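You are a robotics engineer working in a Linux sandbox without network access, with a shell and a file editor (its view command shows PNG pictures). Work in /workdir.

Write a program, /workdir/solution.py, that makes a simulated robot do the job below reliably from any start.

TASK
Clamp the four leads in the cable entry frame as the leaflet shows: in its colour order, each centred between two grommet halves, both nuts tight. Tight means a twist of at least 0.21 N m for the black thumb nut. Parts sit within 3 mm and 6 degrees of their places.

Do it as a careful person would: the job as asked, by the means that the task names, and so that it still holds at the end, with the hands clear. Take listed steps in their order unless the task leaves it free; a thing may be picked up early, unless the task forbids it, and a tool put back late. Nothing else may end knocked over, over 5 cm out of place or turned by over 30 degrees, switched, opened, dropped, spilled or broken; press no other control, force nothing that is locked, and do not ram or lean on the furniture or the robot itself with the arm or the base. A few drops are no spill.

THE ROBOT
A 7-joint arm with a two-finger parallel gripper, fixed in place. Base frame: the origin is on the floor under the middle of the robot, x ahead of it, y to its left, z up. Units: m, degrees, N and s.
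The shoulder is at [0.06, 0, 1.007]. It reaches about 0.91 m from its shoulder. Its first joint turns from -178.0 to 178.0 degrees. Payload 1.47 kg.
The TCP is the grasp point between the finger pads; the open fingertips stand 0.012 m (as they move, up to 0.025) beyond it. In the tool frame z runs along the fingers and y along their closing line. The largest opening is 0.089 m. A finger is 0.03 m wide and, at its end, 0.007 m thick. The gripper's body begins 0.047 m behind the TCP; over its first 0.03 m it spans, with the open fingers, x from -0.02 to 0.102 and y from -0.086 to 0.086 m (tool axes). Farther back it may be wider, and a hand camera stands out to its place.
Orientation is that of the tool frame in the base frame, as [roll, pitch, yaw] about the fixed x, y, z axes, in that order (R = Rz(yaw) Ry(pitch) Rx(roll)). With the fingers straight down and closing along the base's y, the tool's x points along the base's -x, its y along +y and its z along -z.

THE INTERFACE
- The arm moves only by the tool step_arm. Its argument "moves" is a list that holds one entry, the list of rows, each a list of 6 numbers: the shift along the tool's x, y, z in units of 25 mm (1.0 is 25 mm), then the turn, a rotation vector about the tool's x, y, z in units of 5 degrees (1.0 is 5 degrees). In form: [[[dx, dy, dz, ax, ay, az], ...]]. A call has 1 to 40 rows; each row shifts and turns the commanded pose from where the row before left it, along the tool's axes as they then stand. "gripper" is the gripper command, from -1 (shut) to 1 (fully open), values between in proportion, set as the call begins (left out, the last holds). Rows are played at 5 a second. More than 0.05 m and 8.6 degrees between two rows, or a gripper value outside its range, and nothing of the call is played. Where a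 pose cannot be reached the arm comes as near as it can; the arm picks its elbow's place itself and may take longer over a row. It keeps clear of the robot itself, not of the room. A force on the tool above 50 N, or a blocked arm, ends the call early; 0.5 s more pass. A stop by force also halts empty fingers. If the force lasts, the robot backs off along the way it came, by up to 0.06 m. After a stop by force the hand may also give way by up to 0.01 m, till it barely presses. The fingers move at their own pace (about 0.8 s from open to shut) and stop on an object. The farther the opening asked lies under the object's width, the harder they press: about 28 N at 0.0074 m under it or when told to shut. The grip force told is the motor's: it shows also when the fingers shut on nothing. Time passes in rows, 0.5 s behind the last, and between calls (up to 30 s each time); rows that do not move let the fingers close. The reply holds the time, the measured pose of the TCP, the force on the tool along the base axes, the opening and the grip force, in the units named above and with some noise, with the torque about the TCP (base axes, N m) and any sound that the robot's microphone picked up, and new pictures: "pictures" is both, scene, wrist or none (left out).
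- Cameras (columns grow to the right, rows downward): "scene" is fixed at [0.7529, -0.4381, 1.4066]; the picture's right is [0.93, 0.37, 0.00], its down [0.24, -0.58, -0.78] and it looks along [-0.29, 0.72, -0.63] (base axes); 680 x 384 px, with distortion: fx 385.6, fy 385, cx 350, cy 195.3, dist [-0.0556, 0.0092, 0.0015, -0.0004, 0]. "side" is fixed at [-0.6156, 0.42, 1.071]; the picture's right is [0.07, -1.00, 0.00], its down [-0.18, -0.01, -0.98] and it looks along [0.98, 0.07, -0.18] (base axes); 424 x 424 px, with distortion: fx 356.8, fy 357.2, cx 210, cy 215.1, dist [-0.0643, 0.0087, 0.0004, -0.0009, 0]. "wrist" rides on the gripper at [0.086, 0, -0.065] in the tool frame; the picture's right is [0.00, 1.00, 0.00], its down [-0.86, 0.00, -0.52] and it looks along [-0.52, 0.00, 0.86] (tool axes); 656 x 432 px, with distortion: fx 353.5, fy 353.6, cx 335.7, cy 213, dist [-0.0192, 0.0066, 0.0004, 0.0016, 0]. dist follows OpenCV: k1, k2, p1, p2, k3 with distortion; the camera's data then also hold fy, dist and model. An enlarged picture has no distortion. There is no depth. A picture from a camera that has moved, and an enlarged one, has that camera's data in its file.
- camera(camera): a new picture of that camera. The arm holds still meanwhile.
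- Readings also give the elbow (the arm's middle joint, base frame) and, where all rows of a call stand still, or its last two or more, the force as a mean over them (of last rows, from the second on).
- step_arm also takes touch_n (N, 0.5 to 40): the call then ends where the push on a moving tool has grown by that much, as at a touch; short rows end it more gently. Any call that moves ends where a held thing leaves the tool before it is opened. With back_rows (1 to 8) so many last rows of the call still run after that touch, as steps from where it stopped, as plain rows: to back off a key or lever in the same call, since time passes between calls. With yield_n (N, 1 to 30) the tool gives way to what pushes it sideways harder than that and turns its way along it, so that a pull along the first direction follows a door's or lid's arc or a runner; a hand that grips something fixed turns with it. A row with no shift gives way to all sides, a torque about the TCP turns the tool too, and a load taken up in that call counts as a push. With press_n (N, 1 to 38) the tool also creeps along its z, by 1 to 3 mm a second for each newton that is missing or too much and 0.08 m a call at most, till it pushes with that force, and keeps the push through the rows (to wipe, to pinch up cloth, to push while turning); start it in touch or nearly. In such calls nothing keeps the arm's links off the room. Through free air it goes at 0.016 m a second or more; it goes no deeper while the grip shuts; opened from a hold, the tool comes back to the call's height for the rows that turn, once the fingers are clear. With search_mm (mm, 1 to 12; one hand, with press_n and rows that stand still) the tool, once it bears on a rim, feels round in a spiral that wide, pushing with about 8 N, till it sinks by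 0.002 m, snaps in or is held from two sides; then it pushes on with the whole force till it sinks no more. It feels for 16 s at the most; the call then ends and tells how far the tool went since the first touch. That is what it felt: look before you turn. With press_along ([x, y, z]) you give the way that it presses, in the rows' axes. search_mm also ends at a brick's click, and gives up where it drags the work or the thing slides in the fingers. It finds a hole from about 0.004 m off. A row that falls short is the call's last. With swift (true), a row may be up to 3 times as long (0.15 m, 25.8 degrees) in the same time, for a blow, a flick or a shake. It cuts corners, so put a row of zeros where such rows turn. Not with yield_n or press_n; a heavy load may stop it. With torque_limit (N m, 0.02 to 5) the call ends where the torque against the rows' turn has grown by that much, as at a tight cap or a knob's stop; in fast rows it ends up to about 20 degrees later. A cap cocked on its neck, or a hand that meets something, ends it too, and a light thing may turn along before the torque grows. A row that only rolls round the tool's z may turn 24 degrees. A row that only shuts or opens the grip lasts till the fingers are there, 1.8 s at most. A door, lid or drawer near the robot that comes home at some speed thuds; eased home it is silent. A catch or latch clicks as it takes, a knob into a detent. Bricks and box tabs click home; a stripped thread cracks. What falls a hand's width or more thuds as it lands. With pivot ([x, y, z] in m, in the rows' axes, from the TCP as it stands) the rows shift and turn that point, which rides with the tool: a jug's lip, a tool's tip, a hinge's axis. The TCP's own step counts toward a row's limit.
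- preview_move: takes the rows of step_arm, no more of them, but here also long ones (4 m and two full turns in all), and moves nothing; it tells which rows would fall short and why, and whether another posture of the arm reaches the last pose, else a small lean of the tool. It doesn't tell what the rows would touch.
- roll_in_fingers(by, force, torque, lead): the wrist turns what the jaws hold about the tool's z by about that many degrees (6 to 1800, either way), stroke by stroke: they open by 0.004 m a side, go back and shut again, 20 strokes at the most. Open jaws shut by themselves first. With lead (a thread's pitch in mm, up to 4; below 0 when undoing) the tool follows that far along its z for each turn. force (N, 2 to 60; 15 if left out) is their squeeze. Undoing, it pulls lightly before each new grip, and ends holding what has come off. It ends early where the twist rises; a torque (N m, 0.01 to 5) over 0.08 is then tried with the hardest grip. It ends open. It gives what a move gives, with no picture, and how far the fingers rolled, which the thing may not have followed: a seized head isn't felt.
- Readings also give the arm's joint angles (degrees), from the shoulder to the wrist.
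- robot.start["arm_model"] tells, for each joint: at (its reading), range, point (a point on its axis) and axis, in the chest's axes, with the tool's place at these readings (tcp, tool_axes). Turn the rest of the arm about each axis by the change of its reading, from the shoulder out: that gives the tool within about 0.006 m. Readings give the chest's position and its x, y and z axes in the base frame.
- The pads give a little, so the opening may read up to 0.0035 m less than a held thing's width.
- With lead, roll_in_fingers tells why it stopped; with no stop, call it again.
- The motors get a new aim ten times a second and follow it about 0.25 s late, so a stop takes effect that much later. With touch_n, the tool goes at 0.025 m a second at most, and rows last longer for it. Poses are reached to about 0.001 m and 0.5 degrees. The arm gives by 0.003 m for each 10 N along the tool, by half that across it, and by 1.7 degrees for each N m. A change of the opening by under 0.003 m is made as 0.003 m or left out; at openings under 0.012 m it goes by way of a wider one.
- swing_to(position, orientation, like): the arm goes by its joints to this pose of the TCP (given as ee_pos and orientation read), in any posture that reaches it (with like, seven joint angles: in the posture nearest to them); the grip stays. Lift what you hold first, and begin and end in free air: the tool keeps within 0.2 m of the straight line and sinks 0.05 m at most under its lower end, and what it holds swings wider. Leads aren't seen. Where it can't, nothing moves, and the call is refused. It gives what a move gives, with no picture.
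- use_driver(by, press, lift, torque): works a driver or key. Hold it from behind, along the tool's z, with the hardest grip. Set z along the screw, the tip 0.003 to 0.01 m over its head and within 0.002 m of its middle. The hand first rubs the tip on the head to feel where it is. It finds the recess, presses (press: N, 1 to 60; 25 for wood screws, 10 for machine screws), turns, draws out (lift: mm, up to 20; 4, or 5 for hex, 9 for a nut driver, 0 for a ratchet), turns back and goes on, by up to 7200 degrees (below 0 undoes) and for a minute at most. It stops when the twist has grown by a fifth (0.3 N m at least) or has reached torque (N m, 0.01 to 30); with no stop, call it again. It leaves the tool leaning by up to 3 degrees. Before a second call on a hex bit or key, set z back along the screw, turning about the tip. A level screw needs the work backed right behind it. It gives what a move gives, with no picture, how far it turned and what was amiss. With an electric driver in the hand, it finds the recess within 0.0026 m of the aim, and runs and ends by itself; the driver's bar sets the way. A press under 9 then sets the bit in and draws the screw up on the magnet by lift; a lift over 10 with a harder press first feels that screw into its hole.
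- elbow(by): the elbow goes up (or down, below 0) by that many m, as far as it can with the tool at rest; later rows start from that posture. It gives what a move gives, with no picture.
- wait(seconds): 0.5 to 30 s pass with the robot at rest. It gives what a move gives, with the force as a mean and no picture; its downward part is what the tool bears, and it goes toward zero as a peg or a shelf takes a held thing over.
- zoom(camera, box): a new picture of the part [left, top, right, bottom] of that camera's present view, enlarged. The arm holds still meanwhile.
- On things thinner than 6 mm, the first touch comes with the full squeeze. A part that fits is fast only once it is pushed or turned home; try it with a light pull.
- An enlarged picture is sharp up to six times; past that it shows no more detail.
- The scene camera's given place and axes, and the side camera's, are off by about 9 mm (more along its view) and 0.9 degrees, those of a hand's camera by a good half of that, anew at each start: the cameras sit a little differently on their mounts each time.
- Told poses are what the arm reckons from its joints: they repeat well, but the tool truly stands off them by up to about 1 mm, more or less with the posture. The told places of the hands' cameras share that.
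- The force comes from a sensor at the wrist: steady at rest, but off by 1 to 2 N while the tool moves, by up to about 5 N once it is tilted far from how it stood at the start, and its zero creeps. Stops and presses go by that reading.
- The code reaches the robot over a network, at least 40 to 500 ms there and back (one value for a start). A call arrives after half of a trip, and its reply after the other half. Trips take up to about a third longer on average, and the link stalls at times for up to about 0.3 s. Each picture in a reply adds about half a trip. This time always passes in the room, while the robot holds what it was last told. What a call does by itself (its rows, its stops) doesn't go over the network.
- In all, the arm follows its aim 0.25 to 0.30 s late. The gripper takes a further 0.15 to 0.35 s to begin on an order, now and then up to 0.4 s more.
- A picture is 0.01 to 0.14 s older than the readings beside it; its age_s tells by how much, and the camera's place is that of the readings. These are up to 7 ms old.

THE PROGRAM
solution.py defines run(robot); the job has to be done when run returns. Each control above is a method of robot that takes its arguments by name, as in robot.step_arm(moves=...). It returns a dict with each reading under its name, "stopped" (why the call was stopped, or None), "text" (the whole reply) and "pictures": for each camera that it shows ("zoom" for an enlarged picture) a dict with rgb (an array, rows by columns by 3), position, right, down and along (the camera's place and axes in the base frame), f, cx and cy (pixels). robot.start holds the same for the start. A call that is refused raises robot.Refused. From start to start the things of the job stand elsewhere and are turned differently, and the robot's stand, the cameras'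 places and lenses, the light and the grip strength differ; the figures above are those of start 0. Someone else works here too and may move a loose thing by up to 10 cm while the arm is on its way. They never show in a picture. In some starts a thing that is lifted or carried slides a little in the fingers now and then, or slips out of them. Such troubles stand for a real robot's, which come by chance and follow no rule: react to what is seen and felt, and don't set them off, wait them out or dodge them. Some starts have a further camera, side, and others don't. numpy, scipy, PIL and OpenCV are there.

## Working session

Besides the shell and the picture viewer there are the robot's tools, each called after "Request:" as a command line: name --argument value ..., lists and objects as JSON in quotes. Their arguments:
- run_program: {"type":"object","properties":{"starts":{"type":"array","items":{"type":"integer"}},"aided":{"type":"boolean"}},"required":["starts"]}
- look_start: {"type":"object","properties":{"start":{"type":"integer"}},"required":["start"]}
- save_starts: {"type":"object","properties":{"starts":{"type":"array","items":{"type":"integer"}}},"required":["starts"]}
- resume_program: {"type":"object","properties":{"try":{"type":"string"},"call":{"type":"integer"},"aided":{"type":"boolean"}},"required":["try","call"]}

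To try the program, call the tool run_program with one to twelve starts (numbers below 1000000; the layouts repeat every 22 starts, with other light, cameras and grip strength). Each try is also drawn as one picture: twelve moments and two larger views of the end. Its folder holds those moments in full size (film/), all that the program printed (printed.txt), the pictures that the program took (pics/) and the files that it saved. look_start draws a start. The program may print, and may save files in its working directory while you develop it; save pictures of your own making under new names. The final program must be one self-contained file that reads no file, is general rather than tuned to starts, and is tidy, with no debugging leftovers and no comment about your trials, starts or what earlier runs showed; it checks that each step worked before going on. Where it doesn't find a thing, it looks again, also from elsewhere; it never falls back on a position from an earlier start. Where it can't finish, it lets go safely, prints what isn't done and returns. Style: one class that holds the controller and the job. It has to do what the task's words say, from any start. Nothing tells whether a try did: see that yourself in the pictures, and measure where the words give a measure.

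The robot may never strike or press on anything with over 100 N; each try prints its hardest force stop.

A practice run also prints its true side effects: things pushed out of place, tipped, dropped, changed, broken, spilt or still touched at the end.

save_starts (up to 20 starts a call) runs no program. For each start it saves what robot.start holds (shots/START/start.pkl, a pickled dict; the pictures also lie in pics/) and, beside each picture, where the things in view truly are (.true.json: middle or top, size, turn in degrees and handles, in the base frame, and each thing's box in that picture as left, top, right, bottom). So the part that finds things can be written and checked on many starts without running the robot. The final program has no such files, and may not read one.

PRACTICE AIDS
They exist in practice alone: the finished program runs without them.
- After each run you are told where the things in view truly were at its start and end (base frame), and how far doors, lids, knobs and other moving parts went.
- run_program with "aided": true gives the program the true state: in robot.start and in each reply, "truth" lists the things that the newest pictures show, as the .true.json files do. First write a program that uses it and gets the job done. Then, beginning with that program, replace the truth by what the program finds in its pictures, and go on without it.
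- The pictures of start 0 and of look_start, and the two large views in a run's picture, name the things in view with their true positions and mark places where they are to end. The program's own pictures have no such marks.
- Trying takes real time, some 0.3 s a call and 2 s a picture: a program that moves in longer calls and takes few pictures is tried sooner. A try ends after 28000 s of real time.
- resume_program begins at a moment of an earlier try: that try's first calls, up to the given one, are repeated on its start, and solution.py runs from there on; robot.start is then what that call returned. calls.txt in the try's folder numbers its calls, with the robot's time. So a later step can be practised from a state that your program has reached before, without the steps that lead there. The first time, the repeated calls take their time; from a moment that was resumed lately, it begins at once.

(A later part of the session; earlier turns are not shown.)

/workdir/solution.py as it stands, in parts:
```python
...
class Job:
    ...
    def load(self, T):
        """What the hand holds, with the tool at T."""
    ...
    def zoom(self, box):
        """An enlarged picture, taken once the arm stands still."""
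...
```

View /workdir/tmp/end053c.png

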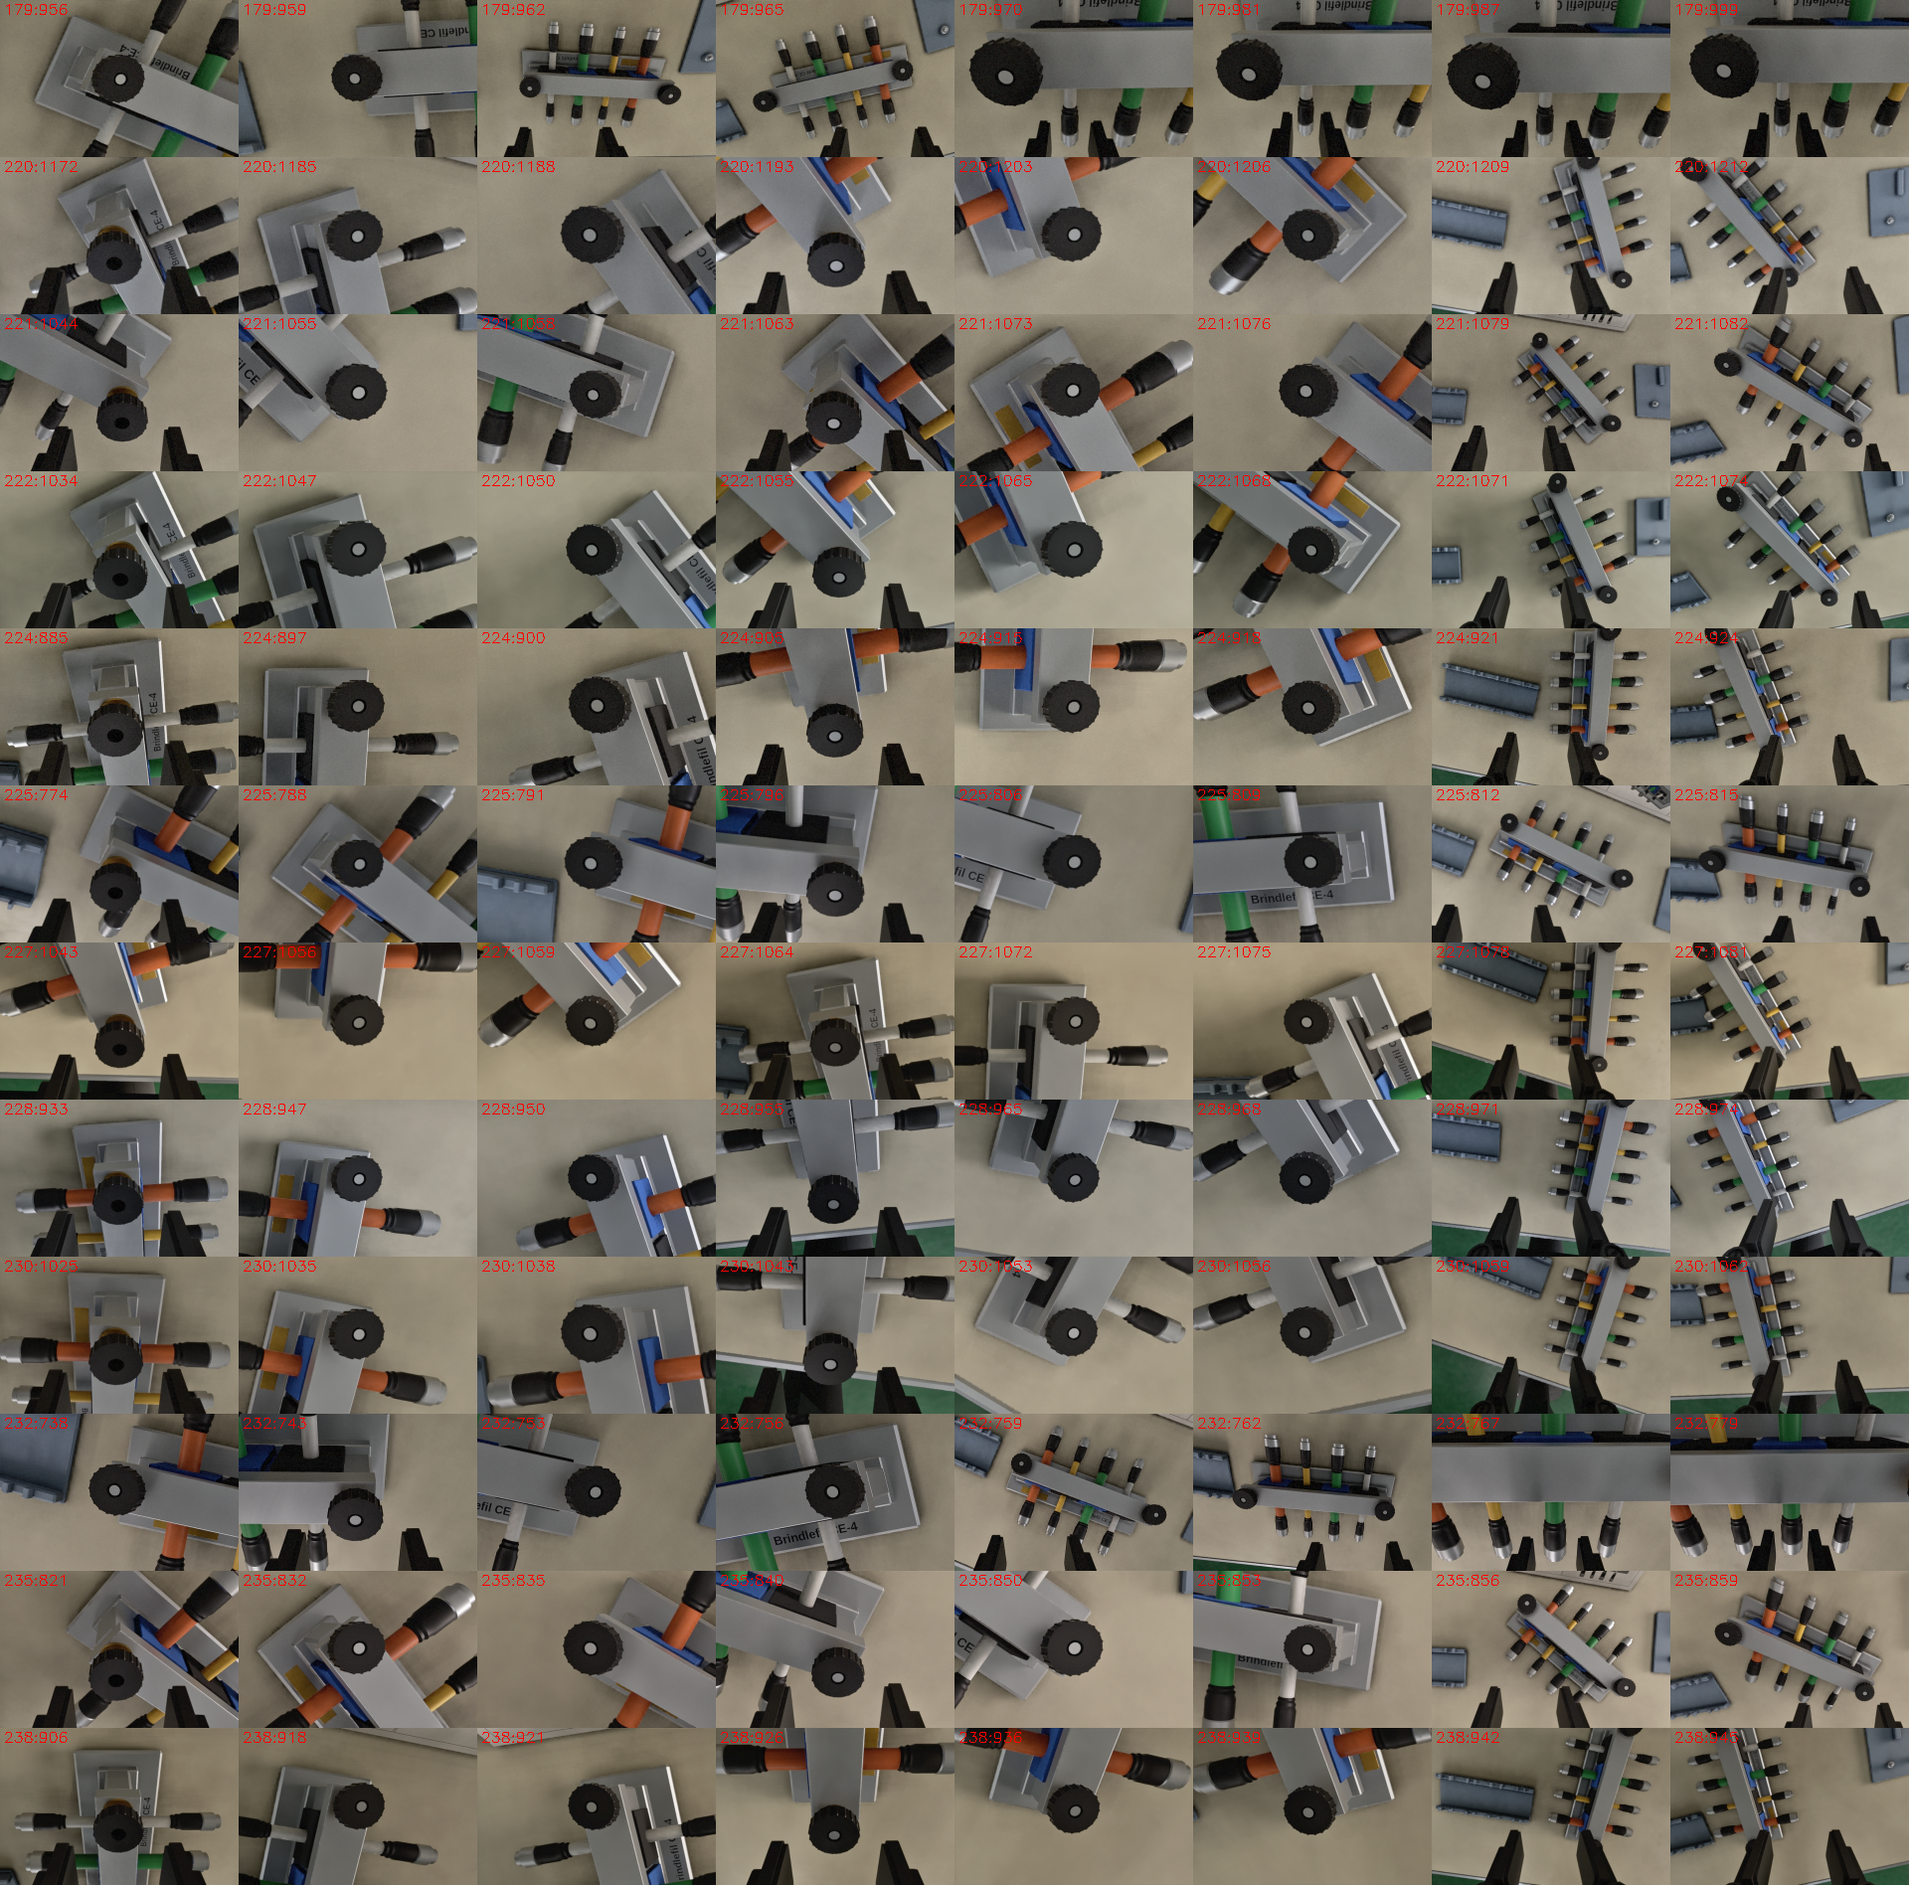

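```bash
cd /workdir && sed -n 1211,1228p solution.py; sed -n 1381,1408p solution.py; sed -n 1485,1538p solution.py; sed -n 1775,1816p solution.py; grep -n "^CENTRED\|^NUT_TORQUE\|^TIGHTENINGS" solution.py; cat > tmp/wide053.py <<'E'
import glob, json, numpy as np
for d in sorted(glob.glob('runs/053_start*')):
    fs=sorted(glob.glob(d+'/pics/*zoom.json'),key=lambda f:int(f.split('/')[-1].split('_')[0]))
    out=[]
    for f in fs:
        j=json.load(open(f)); n=int(f.split('/')[-1].split('_')[0])
        if j['f']<480 and j['position'][2]>0.96 or j['position'][2]>1.05: out.append(f"{n}({j['position'][2]:.2f},{j['f']:.0f})")
    print(d[-3:],' '.join(out),'\n')
E
python3 tmp/wide053.py
```

```text
    def read(self, reply):
        self.tool = pose(reply["ee_pos"], Rotation.from_euler("xyz", reply["orientation"], degrees=True).as_matrix())
        self.gap, self.squeeze = reply["finger_gap"], reply["gripper_force"]
        self.joints = np.array(reply["joint angles"])
        if self.held and (self.squeeze < 2 or self.gap < self.held.hold.width - 6 * MM):
            thing, self.held = self.held.thing, None
            self.forget(thing)
            raise RuntimeError(f"the {thing.name} has slipped out of the fingers")
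        if self.held and "left the tool" in (reply["stopped"] or ""):
            raise RuntimeError(reply["stopped"])
        return reply["stopped"]

    def step(self, path, rests=0, **options):
        """Plays the poses and then some rows at rest; tells why the arm was stopped, if it was."""
        shifts = [offset(LEVEL, inverse(a) @ b) for a, b in zip([self.tool, *path], path)]
        rows = [np.r_[d[:3] / 0.025, np.degrees(d[3:]) / 5].tolist() for d in shifts] + [[0.0] * 6] * rests
        return self.read(self.robot.step_arm(moves=[rows], **options))

    def look_twice(self, points, margin, attempt=0):
        """Two pictures of the points from either side of their length, from other directions at each attempt."""
        spans = (points - points.mean(0)) @ spin(Z, heading(points.mean(0) - self.chain.shoulder))[:, :2]
        choices = sorted(((0, 22), (19, 15), (-19, 15)), key=lambda way: np.std(spans @ way) * (1.4 if way[0] else 1))
        inward, sideways = choices[attempt % 3]
        views = [self.look_at(points, margin, s * sideways, s * inward) for s in SIDES]
        for view in views:
            view.covers += self.load(view.tool)
        return views

    def overhead(self, radius, turn):
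        """A pose high over the bench with the camera looking straight down, or a little inward near the robot."""
        eye = self.chain.shoulder + spin(Z, self.facing + turn) @ (radius, 0, 0.165)
        return self.camera_at(eye, min(31, 31 + 190 * (radius - 0.52)))

    def sweep(self, radius, turns):
        """Pictures from high over the bench, along an arc round the shoulder."""
        views = []
        for turn in turns:
            with contextlib.suppress(self.robot.Refused):
                self.travel(self.overhead(radius, turn))
                views.append(self.zoom(WHOLE_PICTURE))
                views[-1].covers += self.load(views[-1].tool)
        if not views:
            raise RuntimeError("no way over the bench")
        return views

    def face_bench(self):
    def survey(self, attempt):
        """Looks over the whole bench, from other places at each attempt, and finds all the loose things anew."""
        turns = np.linspace(-58, 58, 6 + attempt % 2)
        near, far = RINGS[(attempt + 1) % 3]
        views = self.sweep(near, turns[::2]) + self.sweep(far, turns[::-1])
        self.find_frame(views)
        self.things = [t for t in self.things
                       if t.seat or t.role in ("frame", "leaflet") or self.held and t is self.held.thing]
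        self.take_in(views, self.outline, SEARCH_ORDER)
        self.hunt(views, self.outline, attempt)

    def find(self, name):
        """The loose things of this name, looked for if need be."""
        for attempt in range(3):
            if not self.loose(name):
                self.survey(attempt)
        if not self.loose(name):
            raise RuntimeError(f"no {name} is to be seen")
        return self.loose(name)

    def look_around(self, place, attempt):
        """Looks for what has gone missing near a place."""
        middle = np.r_[place[:2], self.bench + 20 * MM]
        self.hunt(self.look_twice(middle[None], 0.2, attempt), circle(0.19, middle)[:, :2], attempt)

    def refit(self, views, thing, doubt=0):
        """Corrects a thing's pose by the views and tells whether they show it.

        A fit with a grade below `doubt` is set against all the other ways that the thing may lie."""
        covers = covering(self.lying(but=thing), thing.name)
        frame = self.the("frame").T
        poses = [frame @ seated(thing, seat, frame) for seat in self.seats_at(thing, 3)]
        poses += [thing.T, pose(thing.T[:3, 3], levelled(thing.T[:3, :3]))]
        seen = best_fit(views, thing.kind, poses, covers)
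        if seen.grade < doubt:
            seen = tumbled_fit(views, seen, covers, self.bench)
        if sure(seen):
            thing.T = seen.T
        return sure(seen)

    def inspect(self, thing, attempt):
        """Looks closely at a thing and its neighbours, and at the frame if that is among them."""
        views = self.look_twice(carry(thing.T, thing.form.corners), 35 * MM, attempt)
        for other in self.lying(but=thing):
            if not other.seat and clearance(*body(thing), [body(other)], 30 * MM) < 30 * MM:
                if other.role == "frame":
                    self.see_frame(views)
                elif other.role != "leaflet":
                    self.refit(views, other)
        if not self.refit(views, thing, 1.4 if abs(thing.T[2, 2]) > 0.95 else 1.7):
            self.forget(thing)
            self.look_around(thing.T[:3, 3], attempt + 1)
            raise RuntimeError(f"the {thing.name} is not where it was")

    def perch(self, washer):
        """Moves a washer that can only be pinched onto a narrow ledge, for a deeper grip; tells whether it could."""
        parts, choices = [body(t) for t in self.spares(but=washer)], list(holds(washer))
        places = [self.the(name).T @ pose(np.add(ledge, 1.25 * Z) * MM) for name, ledge in LEDGES if self.the(name)]
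        return any(clearance(washer.form, T, parts) > 15 * MM and self.shift(washer, choices, alike("washer", T))
                   for T in places)

    def slide(self, thing, way, shift):
        """Grips a thing and shifts it without lifting it."""
        self.take_hold(thing, way)
        self.seat(thing, None)
        self.settle(pose(shift) @ self.tool)
        self.release()

    def draw_out(self, thing):
        """Draws a thing that cannot be lifted from where it lies into the open, if it can be between the jaws."""
        others, shifts = self.bodies(but=thing), self.drags(thing)
        for way, shift in itertools.product(itertools.islice(self.pick_ways(thing, holds(thing)), 8), shifts[:6]):
            if self.room(pose(shift) @ thing.T @ way.hold.pose, way.hold.width, way.opening, others):
                return self.slide(thing, way, shift + 1.5 * MM * Z)
        self.drag(thing, shifts)

    def drag(self, thing, shifts):
        """Moves a thing by one of the shifts with a fingertip on top of it."""
        others = self.bodies(but=thing)
        ways = ((gap, T, shift) for group in (shifts[:3], shifts[3:15]) if group
                for gap, T in fingerings(thing) if self.room(T, gap, gap, others) for shift in group
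                if all(self.room(pose(share * shift) @ T, gap, gap, others) for share in (1, 0.6, 0.3)))
        gap, T, shift = next(ways, (0, None, None))
        if T is None:
            raise RuntimeError(f"no way to take the {thing.name}")
        pressing = dict(press_n=6, press_along=(-T[2, :3]).tolist())
        self.tried.append(T)
        self.grip(gap)
        self.travel(backed(T, HOVER))
        self.settle(backed(T, HOVER))
        self.glide(backed(T, 2 * MM), 4 * MM, touch_n=6)
        self.step([], 6, **pressing)
        self.glide(pose(shift) @ self.tool, 3 * MM, **pressing)
        thing.T = pose(shift) @ thing.T
        self.move(backed(self.tool, HOVER))

1145:CENTRED = 1.3 * MM      # how far a lead may be off along its groove, and half as much again under the bar
1146:NUT_TORQUE, THREAD_PITCH = 0.3, 1.25
1147:TIGHTENINGS = 3         # one nut, the other, and the first once more
179 5(1.17,348) 7(1.17,722) 9(1.17,730) 13(1.17,348) 15(1.17,722) 17(1.17,730) 21(1.17,348) 23(1.17,722) 25(1.17,730) 29(1.17,348) 32(1.17,348) 36(1.17,348) 39(1.17,348) 43(1.17,348) 47(1.17,348) 50(1.17,348) 54(1.17,348) 57(1.17,348) 61(1.17,348) 140(1.05,470) 150(1.00,441) 153(1.00,451) 160(1.06,482) 163(1.04,470) 298(1.00,449) 332(0.98,446) 610(1.04,466) 613(1.05,463) 619(0.99,463) 780(1.04,470) 783(1.06,463) 853(1.04,468) 856(1.05,463) 862(1.12,1739) 895(1.04,467) 899(1.06,463) 918(1.06,1066) 921(1.06,1029) 940(1.06,1042) 943(1.06,1161) 956(1.06,1066) 959(1.06,1025) 962(1.04,467) 965(1.06,463) 

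220 4(1.17,348) 7(1.17,722) 9(1.17,730) 12(1.17,348) 15(1.17,722) 17(1.17,730) 20(1.17,348) 23(1.17,722) 25(1.17,730) 29(1.17,348) 33(1.17,348) 36(1.17,348) 40(1.17,348) 43(1.17,348) 47(1.17,348) 50(1.17,348) 54(1.17,348) 57(1.17,348) 61(1.17,348) 65(1.04,444) 68(1.04,467) 252(1.18,481) 255(1.04,450) 265(1.00,348) 268(1.00,415) 275(1.04,441) 278(1.18,532) 471(1.00,471) 475(1.00,453) 505(1.00,470) 508(1.00,454) 538(1.12,768) 564(0.99,469) 594(1.00,479) 597(1.00,456) 836(1.05,385) 839(1.05,405) 874(1.13,870) 896(1.18,482) 899(1.04,448) 1030(1.05,386) 1033(1.05,405) 1107(1.05,387) 1110(1.05,404) 1113(1.12,1750) 1145(1.05,385) 1148(1.05,405) 1164(1.06,1157) 1167(1.06,1092) 1185(1.06,1091) 1188(1.06,1215) 1203(1.06,1157) 1206(1.06,1092) 1209(1.05,387) 1212(1.05,406) 

221 5(1.17,348) 7(1.17,722) 9(1.17,730) 13(1.17,348) 15(1.17,722) 18(1.17,730) 21(1.17,348) 23(1.17,722) 26(1.17,730) 30(1.17,348) 34(1.17,348) 37(1.17,348) 41(1.17,348) 45(1.17,348) 48(1.17,348) 52(1.17,348) 56(1.17,348) 59(1.17,348) 63(1.17,348) 67(1.10,595) 136(1.04,419) 140(1.05,446) 150(1.00,448) 153(1.00,462) 160(1.04,469) 163(1.11,515) 302(1.00,463) 333(1.00,478) 336(1.00,465) 421(1.00,466) 511(1.00,446) 514(1.00,421) 518(1.05,420) 521(1.04,446) 636(1.11,457) 639(1.04,476) 659(0.99,459) 663(0.99,405) 799(1.04,417) 803(1.04,447) 913(1.11,457) 916(1.04,474) 951(1.10,459) 954(1.04,475) 1014(1.11,457) 1017(1.04,478) 1036(1.06,1220) 1039(1.06,1216) 1055(1.06,1280) 1058(1.06,1088) 1073(1.06,1219) 1076(1.06,1216) 1079(1.11,456) 1082(1.04,478) 

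222 5(1.17,348) 7(1.17,722) 10(1.17,730) 14(1.17,348) 16(1.17,722) 18(1.17,730) 22(1.17,348) 24(1.17,722) 27(1.17,730) 31(1.17,348) 34(1.17,348) 38(1.17,348) 42(1.17,348) 45(1.17,348) 49(1.17,348) 53(1.17,348) 56(1.17,348) 60(1.17,348) 64(1.17,348) 68(1.10,530) 320(1.00,472) 323(1.00,459) 354(1.00,473) 357(1.00,463) 406(1.00,463) 439(1.00,464) 690(1.05,393) 693(1.04,447) 717(1.13,885) 851(1.05,393) 854(1.04,447) 873(1.04,444) 876(1.05,400) 886(1.00,363) 889(1.00,356) 895(1.17,348) 898(1.17,348) 901(1.17,348) 904(1.17,348) 907(1.17,348) 910(1.17,348) 913(1.17,348) 916(1.17,348) 919(1.17,348) 922(1.17,348) 925(1.17,348) 929(1.06,392) 932(1.04,447) 966(1.05,393) 969(1.04,447) 972(1.13,1750) 1007(1.05,393) 1010(1.04,447) 1026(1.06,1232) 1029(1.06,1038) 1047(1.06,1219) 1050(1.06,1125) 1065(1.06,1232) 1068(1.06,1038) 1071(1.05,393) 1074(1.04,446) 

224 5(1.17,348) 7(1.17,722) 9(1.17,730) 13(1.17,348) 15(1.17,722) 17(1.17,730) 21(1.17,348) 23(1.17,722) 25(1.17,730) 29(1.17,348) 32(1.17,348) 36(1.17,348) 39(1.17,348) 43(1.17,348) 46(1.17,348) 50(1.17,348) 53(1.17,348) 57(1.17,348) 61(1.17,348) 65(1.04,436) 69(1.03,441) 273(1.00,469) 276(1.00,457) 307(1.00,470) 311(1.00,462) 341(1.00,479) 345(1.00,458) 372(1.00,476) 375(1.00,459) 580(1.05,380) 583(1.05,390) 604(1.12,957) 632(0.98,402) 690(1.13,1752) 782(1.05,381) 785(1.05,389) 788(1.13,1763) 820(1.05,380) 823(1.05,390) 829(1.13,1726) 854(1.05,380) 857(1.05,389) 877(1.06,1157) 880(1.06,1178) 897(1.06,1146) 900(1.06,1247) 915(1.06,1158) 918(1.06,1178) 921(1.05,382) 924(1.05,390) 

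225 5(1.17,348) 7(1.17,722) 9(1.17,730) 13(1.17,348) 15(1.17,722) 17(1.17,730) 21(1.17,348) 23(1.17,722) 26(1.17,730) 30(1.17,348) 33(1.17,348) 37(1.17,348) 41(1.17,348) 44(1.17,348) 48(1.17,348) 51(1.17,348) 55(1.17,348) 59(1.17,348) 62(1.17,348) 66(1.10,753) 243(1.00,466) 278(1.00,459) 330(1.00,463) 537(1.11,501) 540(1.04,467) 561(0.99,466) 564(0.99,383) 665(1.11,502) 668(1.04,467) 709(1.11,497) 712(1.04,465) 718(1.12,1685) 747(1.11,501) 750(1.04,467) 766(1.06,1135) 769(1.06,1112) 788(1.06,1024) 791(1.06,1118) 806(1.06,1146) 809(1.06,1128) 812(1.11,498) 815(1.04,468) 

227 5(1.17,348) 7(1.17,722) 9(1.17,730) 13(1.17,348) 15(1.17,722) 17(1.17,730) 21(1.17,348) 23(1.17,722) 25(1.17,730) 29(1.17,348) 33(1.17,348) 36(1.17,348) 40(1.17,348) 43(1.17,348) 47(1.17,348) 50(1.17,348) 54(1.17,348) 58(1.17,348) 62(1.17,348) 66(1.04,434) 69(1.04,446) 327(1.00,456) 362(1.00,455) 411(1.00,471) 675(1.17,348) 678(1.17,348) 681(1.17,348) 684(1.17,348) 687(1.17,348) 690(1.17,348) 693(1.17,348) 696(1.17,348) 699(1.17,348) 763(1.05,376) 766(1.05,382) 769(0.98,432) 773(0.98,445) 900(1.05,375) 903(1.05,382) 961(1.05,376) 964(1.05,382) 1013(1.05,376) 1016(1.05,382) 1035(1.06,1042) 1038(1.06,997) 1056(1.11,1435) 1059(1.11,1417) 1072(1.06,1047) 1075(1.06,992) 1078(1.05,376) 1081(1.05,383) 

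228 5(1.17,348) 7(1.17,722) 9(1.17,730) 12(1.17,348) 15(1.17,722) 17(1.17,730) 20(1.17,348) 23(1.17,722) 25(1.17,730) 29(1.17,348) 32(1.17,348) 36(1.17,348) 40(1.17,348) 43(1.17,348) 47(1.17,348) 51(1.17,348) 54(1.17,348) 58(1.17,348) 62(1.17,348) 66(1.03,431) 69(1.03,440) 285(1.00,456) 319(1.00,460) 371(1.00,469) 402(1.00,474) 674(1.05,371) 677(1.05,377) 814(1.05,370) 817(1.05,378) 861(1.05,369) 864(1.05,378) 867(1.06,381) 870(1.04,421) 905(1.05,369) 908(1.05,379) 925(1.11,1358) 928(1.11,1442) 947(1.06,979) 950(1.06,992) 965(1.11,1358) 968(1.11,1444) 971(1.05,370) 974(1.05,378) 

230 5(1.17,348) 7(1.17,722) 9(1.17,730) 13(1.17,348) 15(1.17,722) 17(1.17,730) 21(1.17,348) 23(1.17,722) 25(1.17,730) 29(1.17,348) 32(1.17,348) 36(1.17,348) 39(1.17,348) 43(1.17,348) 46(1.17,348) 50(1.17,348) 53(1.17,348) 58(1.17,348) 62(1.17,348) 66(1.04,442) 70(1.04,441) 221(1.06,372) 224(1.04,438) 234(1.00,390) 237(1.00,361) 244(1.17,348) 247(1.17,348) 250(1.17,348) 253(1.17,348) 257(1.17,348) 260(1.17,348) 263(1.17,348) 266(1.17,348) 269(1.17,348) 272(1.17,348) 276(1.17,348) 279(1.05,380) 283(1.05,391) 359(1.01,463) 383(1.00,472) 414(0.99,475) 417(0.99,472) 674(1.05,383) 677(1.05,391) 684(1.00,460) 733(1.00,462) 736(1.00,348) 739(1.04,432) 742(1.06,385) 847(1.05,382) 850(1.05,392) 938(1.05,382) 941(1.05,395) 947(1.12,1714) 994(1.05,380) 997(1.05,392) 1017(1.20,1670) 1020(1.20,1748) 1035(1.06,1096) 1038(1.06,1262) 1053(1.20,1670) 1056(1.20,1734) 1059(1.05,380) 1062(1.05,393) 

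232 5(1.17,348) 7(1.17,722) 9(1.17,730) 13(1.17,348) 15(1.17,722) 17(1.17,730) 21(1.17,348) 23(1.17,722) 25(1.17,730) 29(1.17,348) 32(1.17,348) 36(1.17,348) 39(1.17,348) 43(1.17,348) 46(1.17,348) 50(1.17,348) 54(1.17,348) 57(1.17,348) 61(1.17,348) 280(0.99,444) 283(0.99,445) 486(1.05,466) 489(1.04,466) 492(0.99,463) 495(0.99,382) 616(1.06,470) 619(1.04,466) 654(1.05,468) 657(1.04,466) 660(1.12,1763) 690(1.06,469) 693(1.04,468) 713(1.06,1158) 716(1.06,1209) 735(1.06,1057) 738(1.06,1142) 753(1.06,1152) 756(1.06,1215) 759(1.05,468) 762(1.04,467) 

235 5(1.17,348) 7(1.17,722) 9(1.17,730) 13(1.17,348) 15(1.17,722) 17(1.17,730) 21(1.17,348) 23(1.17,722) 26(1.17,730) 30(1.17,348) 34(1.17,348) 37(1.17,348) 41(1.17,348) 44(1.17,348) 48(1.17,348) 52(1.17,348) 55(1.17,348) 59(1.17,348) 62(1.17,348) 66(1.10,641) 267(1.00,459) 298(1.00,476) 301(1.00,462) 375(1.00,464) 555(1.05,428) 695(1.06,428) 742(1.05,428) 791(1.05,428) 813(1.06,1273) 816(1.06,1083) 832(1.06,1181) 835(1.06,1229) 850(1.06,1273) 853(1.06,1084) 856(1.06,427) 

238 5(1.17,348) 7(1.17,722) 9(1.17,730) 13(1.17,348) 15(1.17,722) 17(1.17,730) 21(1.17,348) 23(1.17,722) 25(1.17,730) 29(1.17,348) 32(1.17,348) 36(1.17,348) 40(1.17,348) 43(1.17,348) 47(1.17,348) 50(1.17,348) 54(1.17,348) 57(1.17,348) 61(1.17,348) 65(1.04,424) 68(1.04,422) 327(1.00,460) 331(1.00,433) 362(0.99,452) 365(0.99,444) 414(0.99,442) 447(1.00,447) 658(1.05,363) 661(1.05,364) 800(1.05,363) 803(1.05,363) 843(1.05,361) 846(1.05,363) 878(1.05,361) 881(1.05,364) 898(1.05,1034) 901(1.05,1035) 918(1.06,963) 921(1.06,963) 936(1.05,1029) 939(1.05,1030) 942(1.05,364) 945(1.05,364) 
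```

```bash
cd /workdir && cat > tmp/ep053.py <<'E'
import glob, cv2, sys, numpy as np
def strip(s,a,b,n=8):
    fs=sorted(glob.glob(f'runs/053_start{s}/pics/*zoom.png'),key=lambda f:int(f.split('/')[-1].split('_')[0]))
    ims=[]
    for f in fs:
        k=int(f.split('/')[-1].split('_')[0])
        if a<=k<=b:
            im=cv2.imread(f); im=(255*(im/255.)**(1/1.5)).astype(np.uint8); im=cv2.resize(im,(320,211),interpolation=cv2.INTER_AREA)
            cv2.putText(im,f'{s}:{k}',(3,16),0,0.6,(0,0,255),2); ims.append(im)
    while len(ims)%6: ims.append(ims[0]*0)
    return [np.hstack(ims[i:i+6]) for i in range(0,len(ims),6)]
cv2.imwrite('tmp/ep1.png',np.vstack(strip(179,100,165)+strip(220,215,280)+strip(221,100,165)))
cv2.imwrite('tmp/ep2.png',np.vstack(strip(222,851,892)+strip(222,929,966)+strip(230,185,240)+strip(230,279,310)+strip(227,640,678)))
cv2.imwrite('tmp/ep3.png',np.vstack(strip(179,853,900)+strip(221,480,545)+strip(228,835,890)+strip(230,674,760)))
E
python3 tmp/ep053.py
```

```text
(no output)
```

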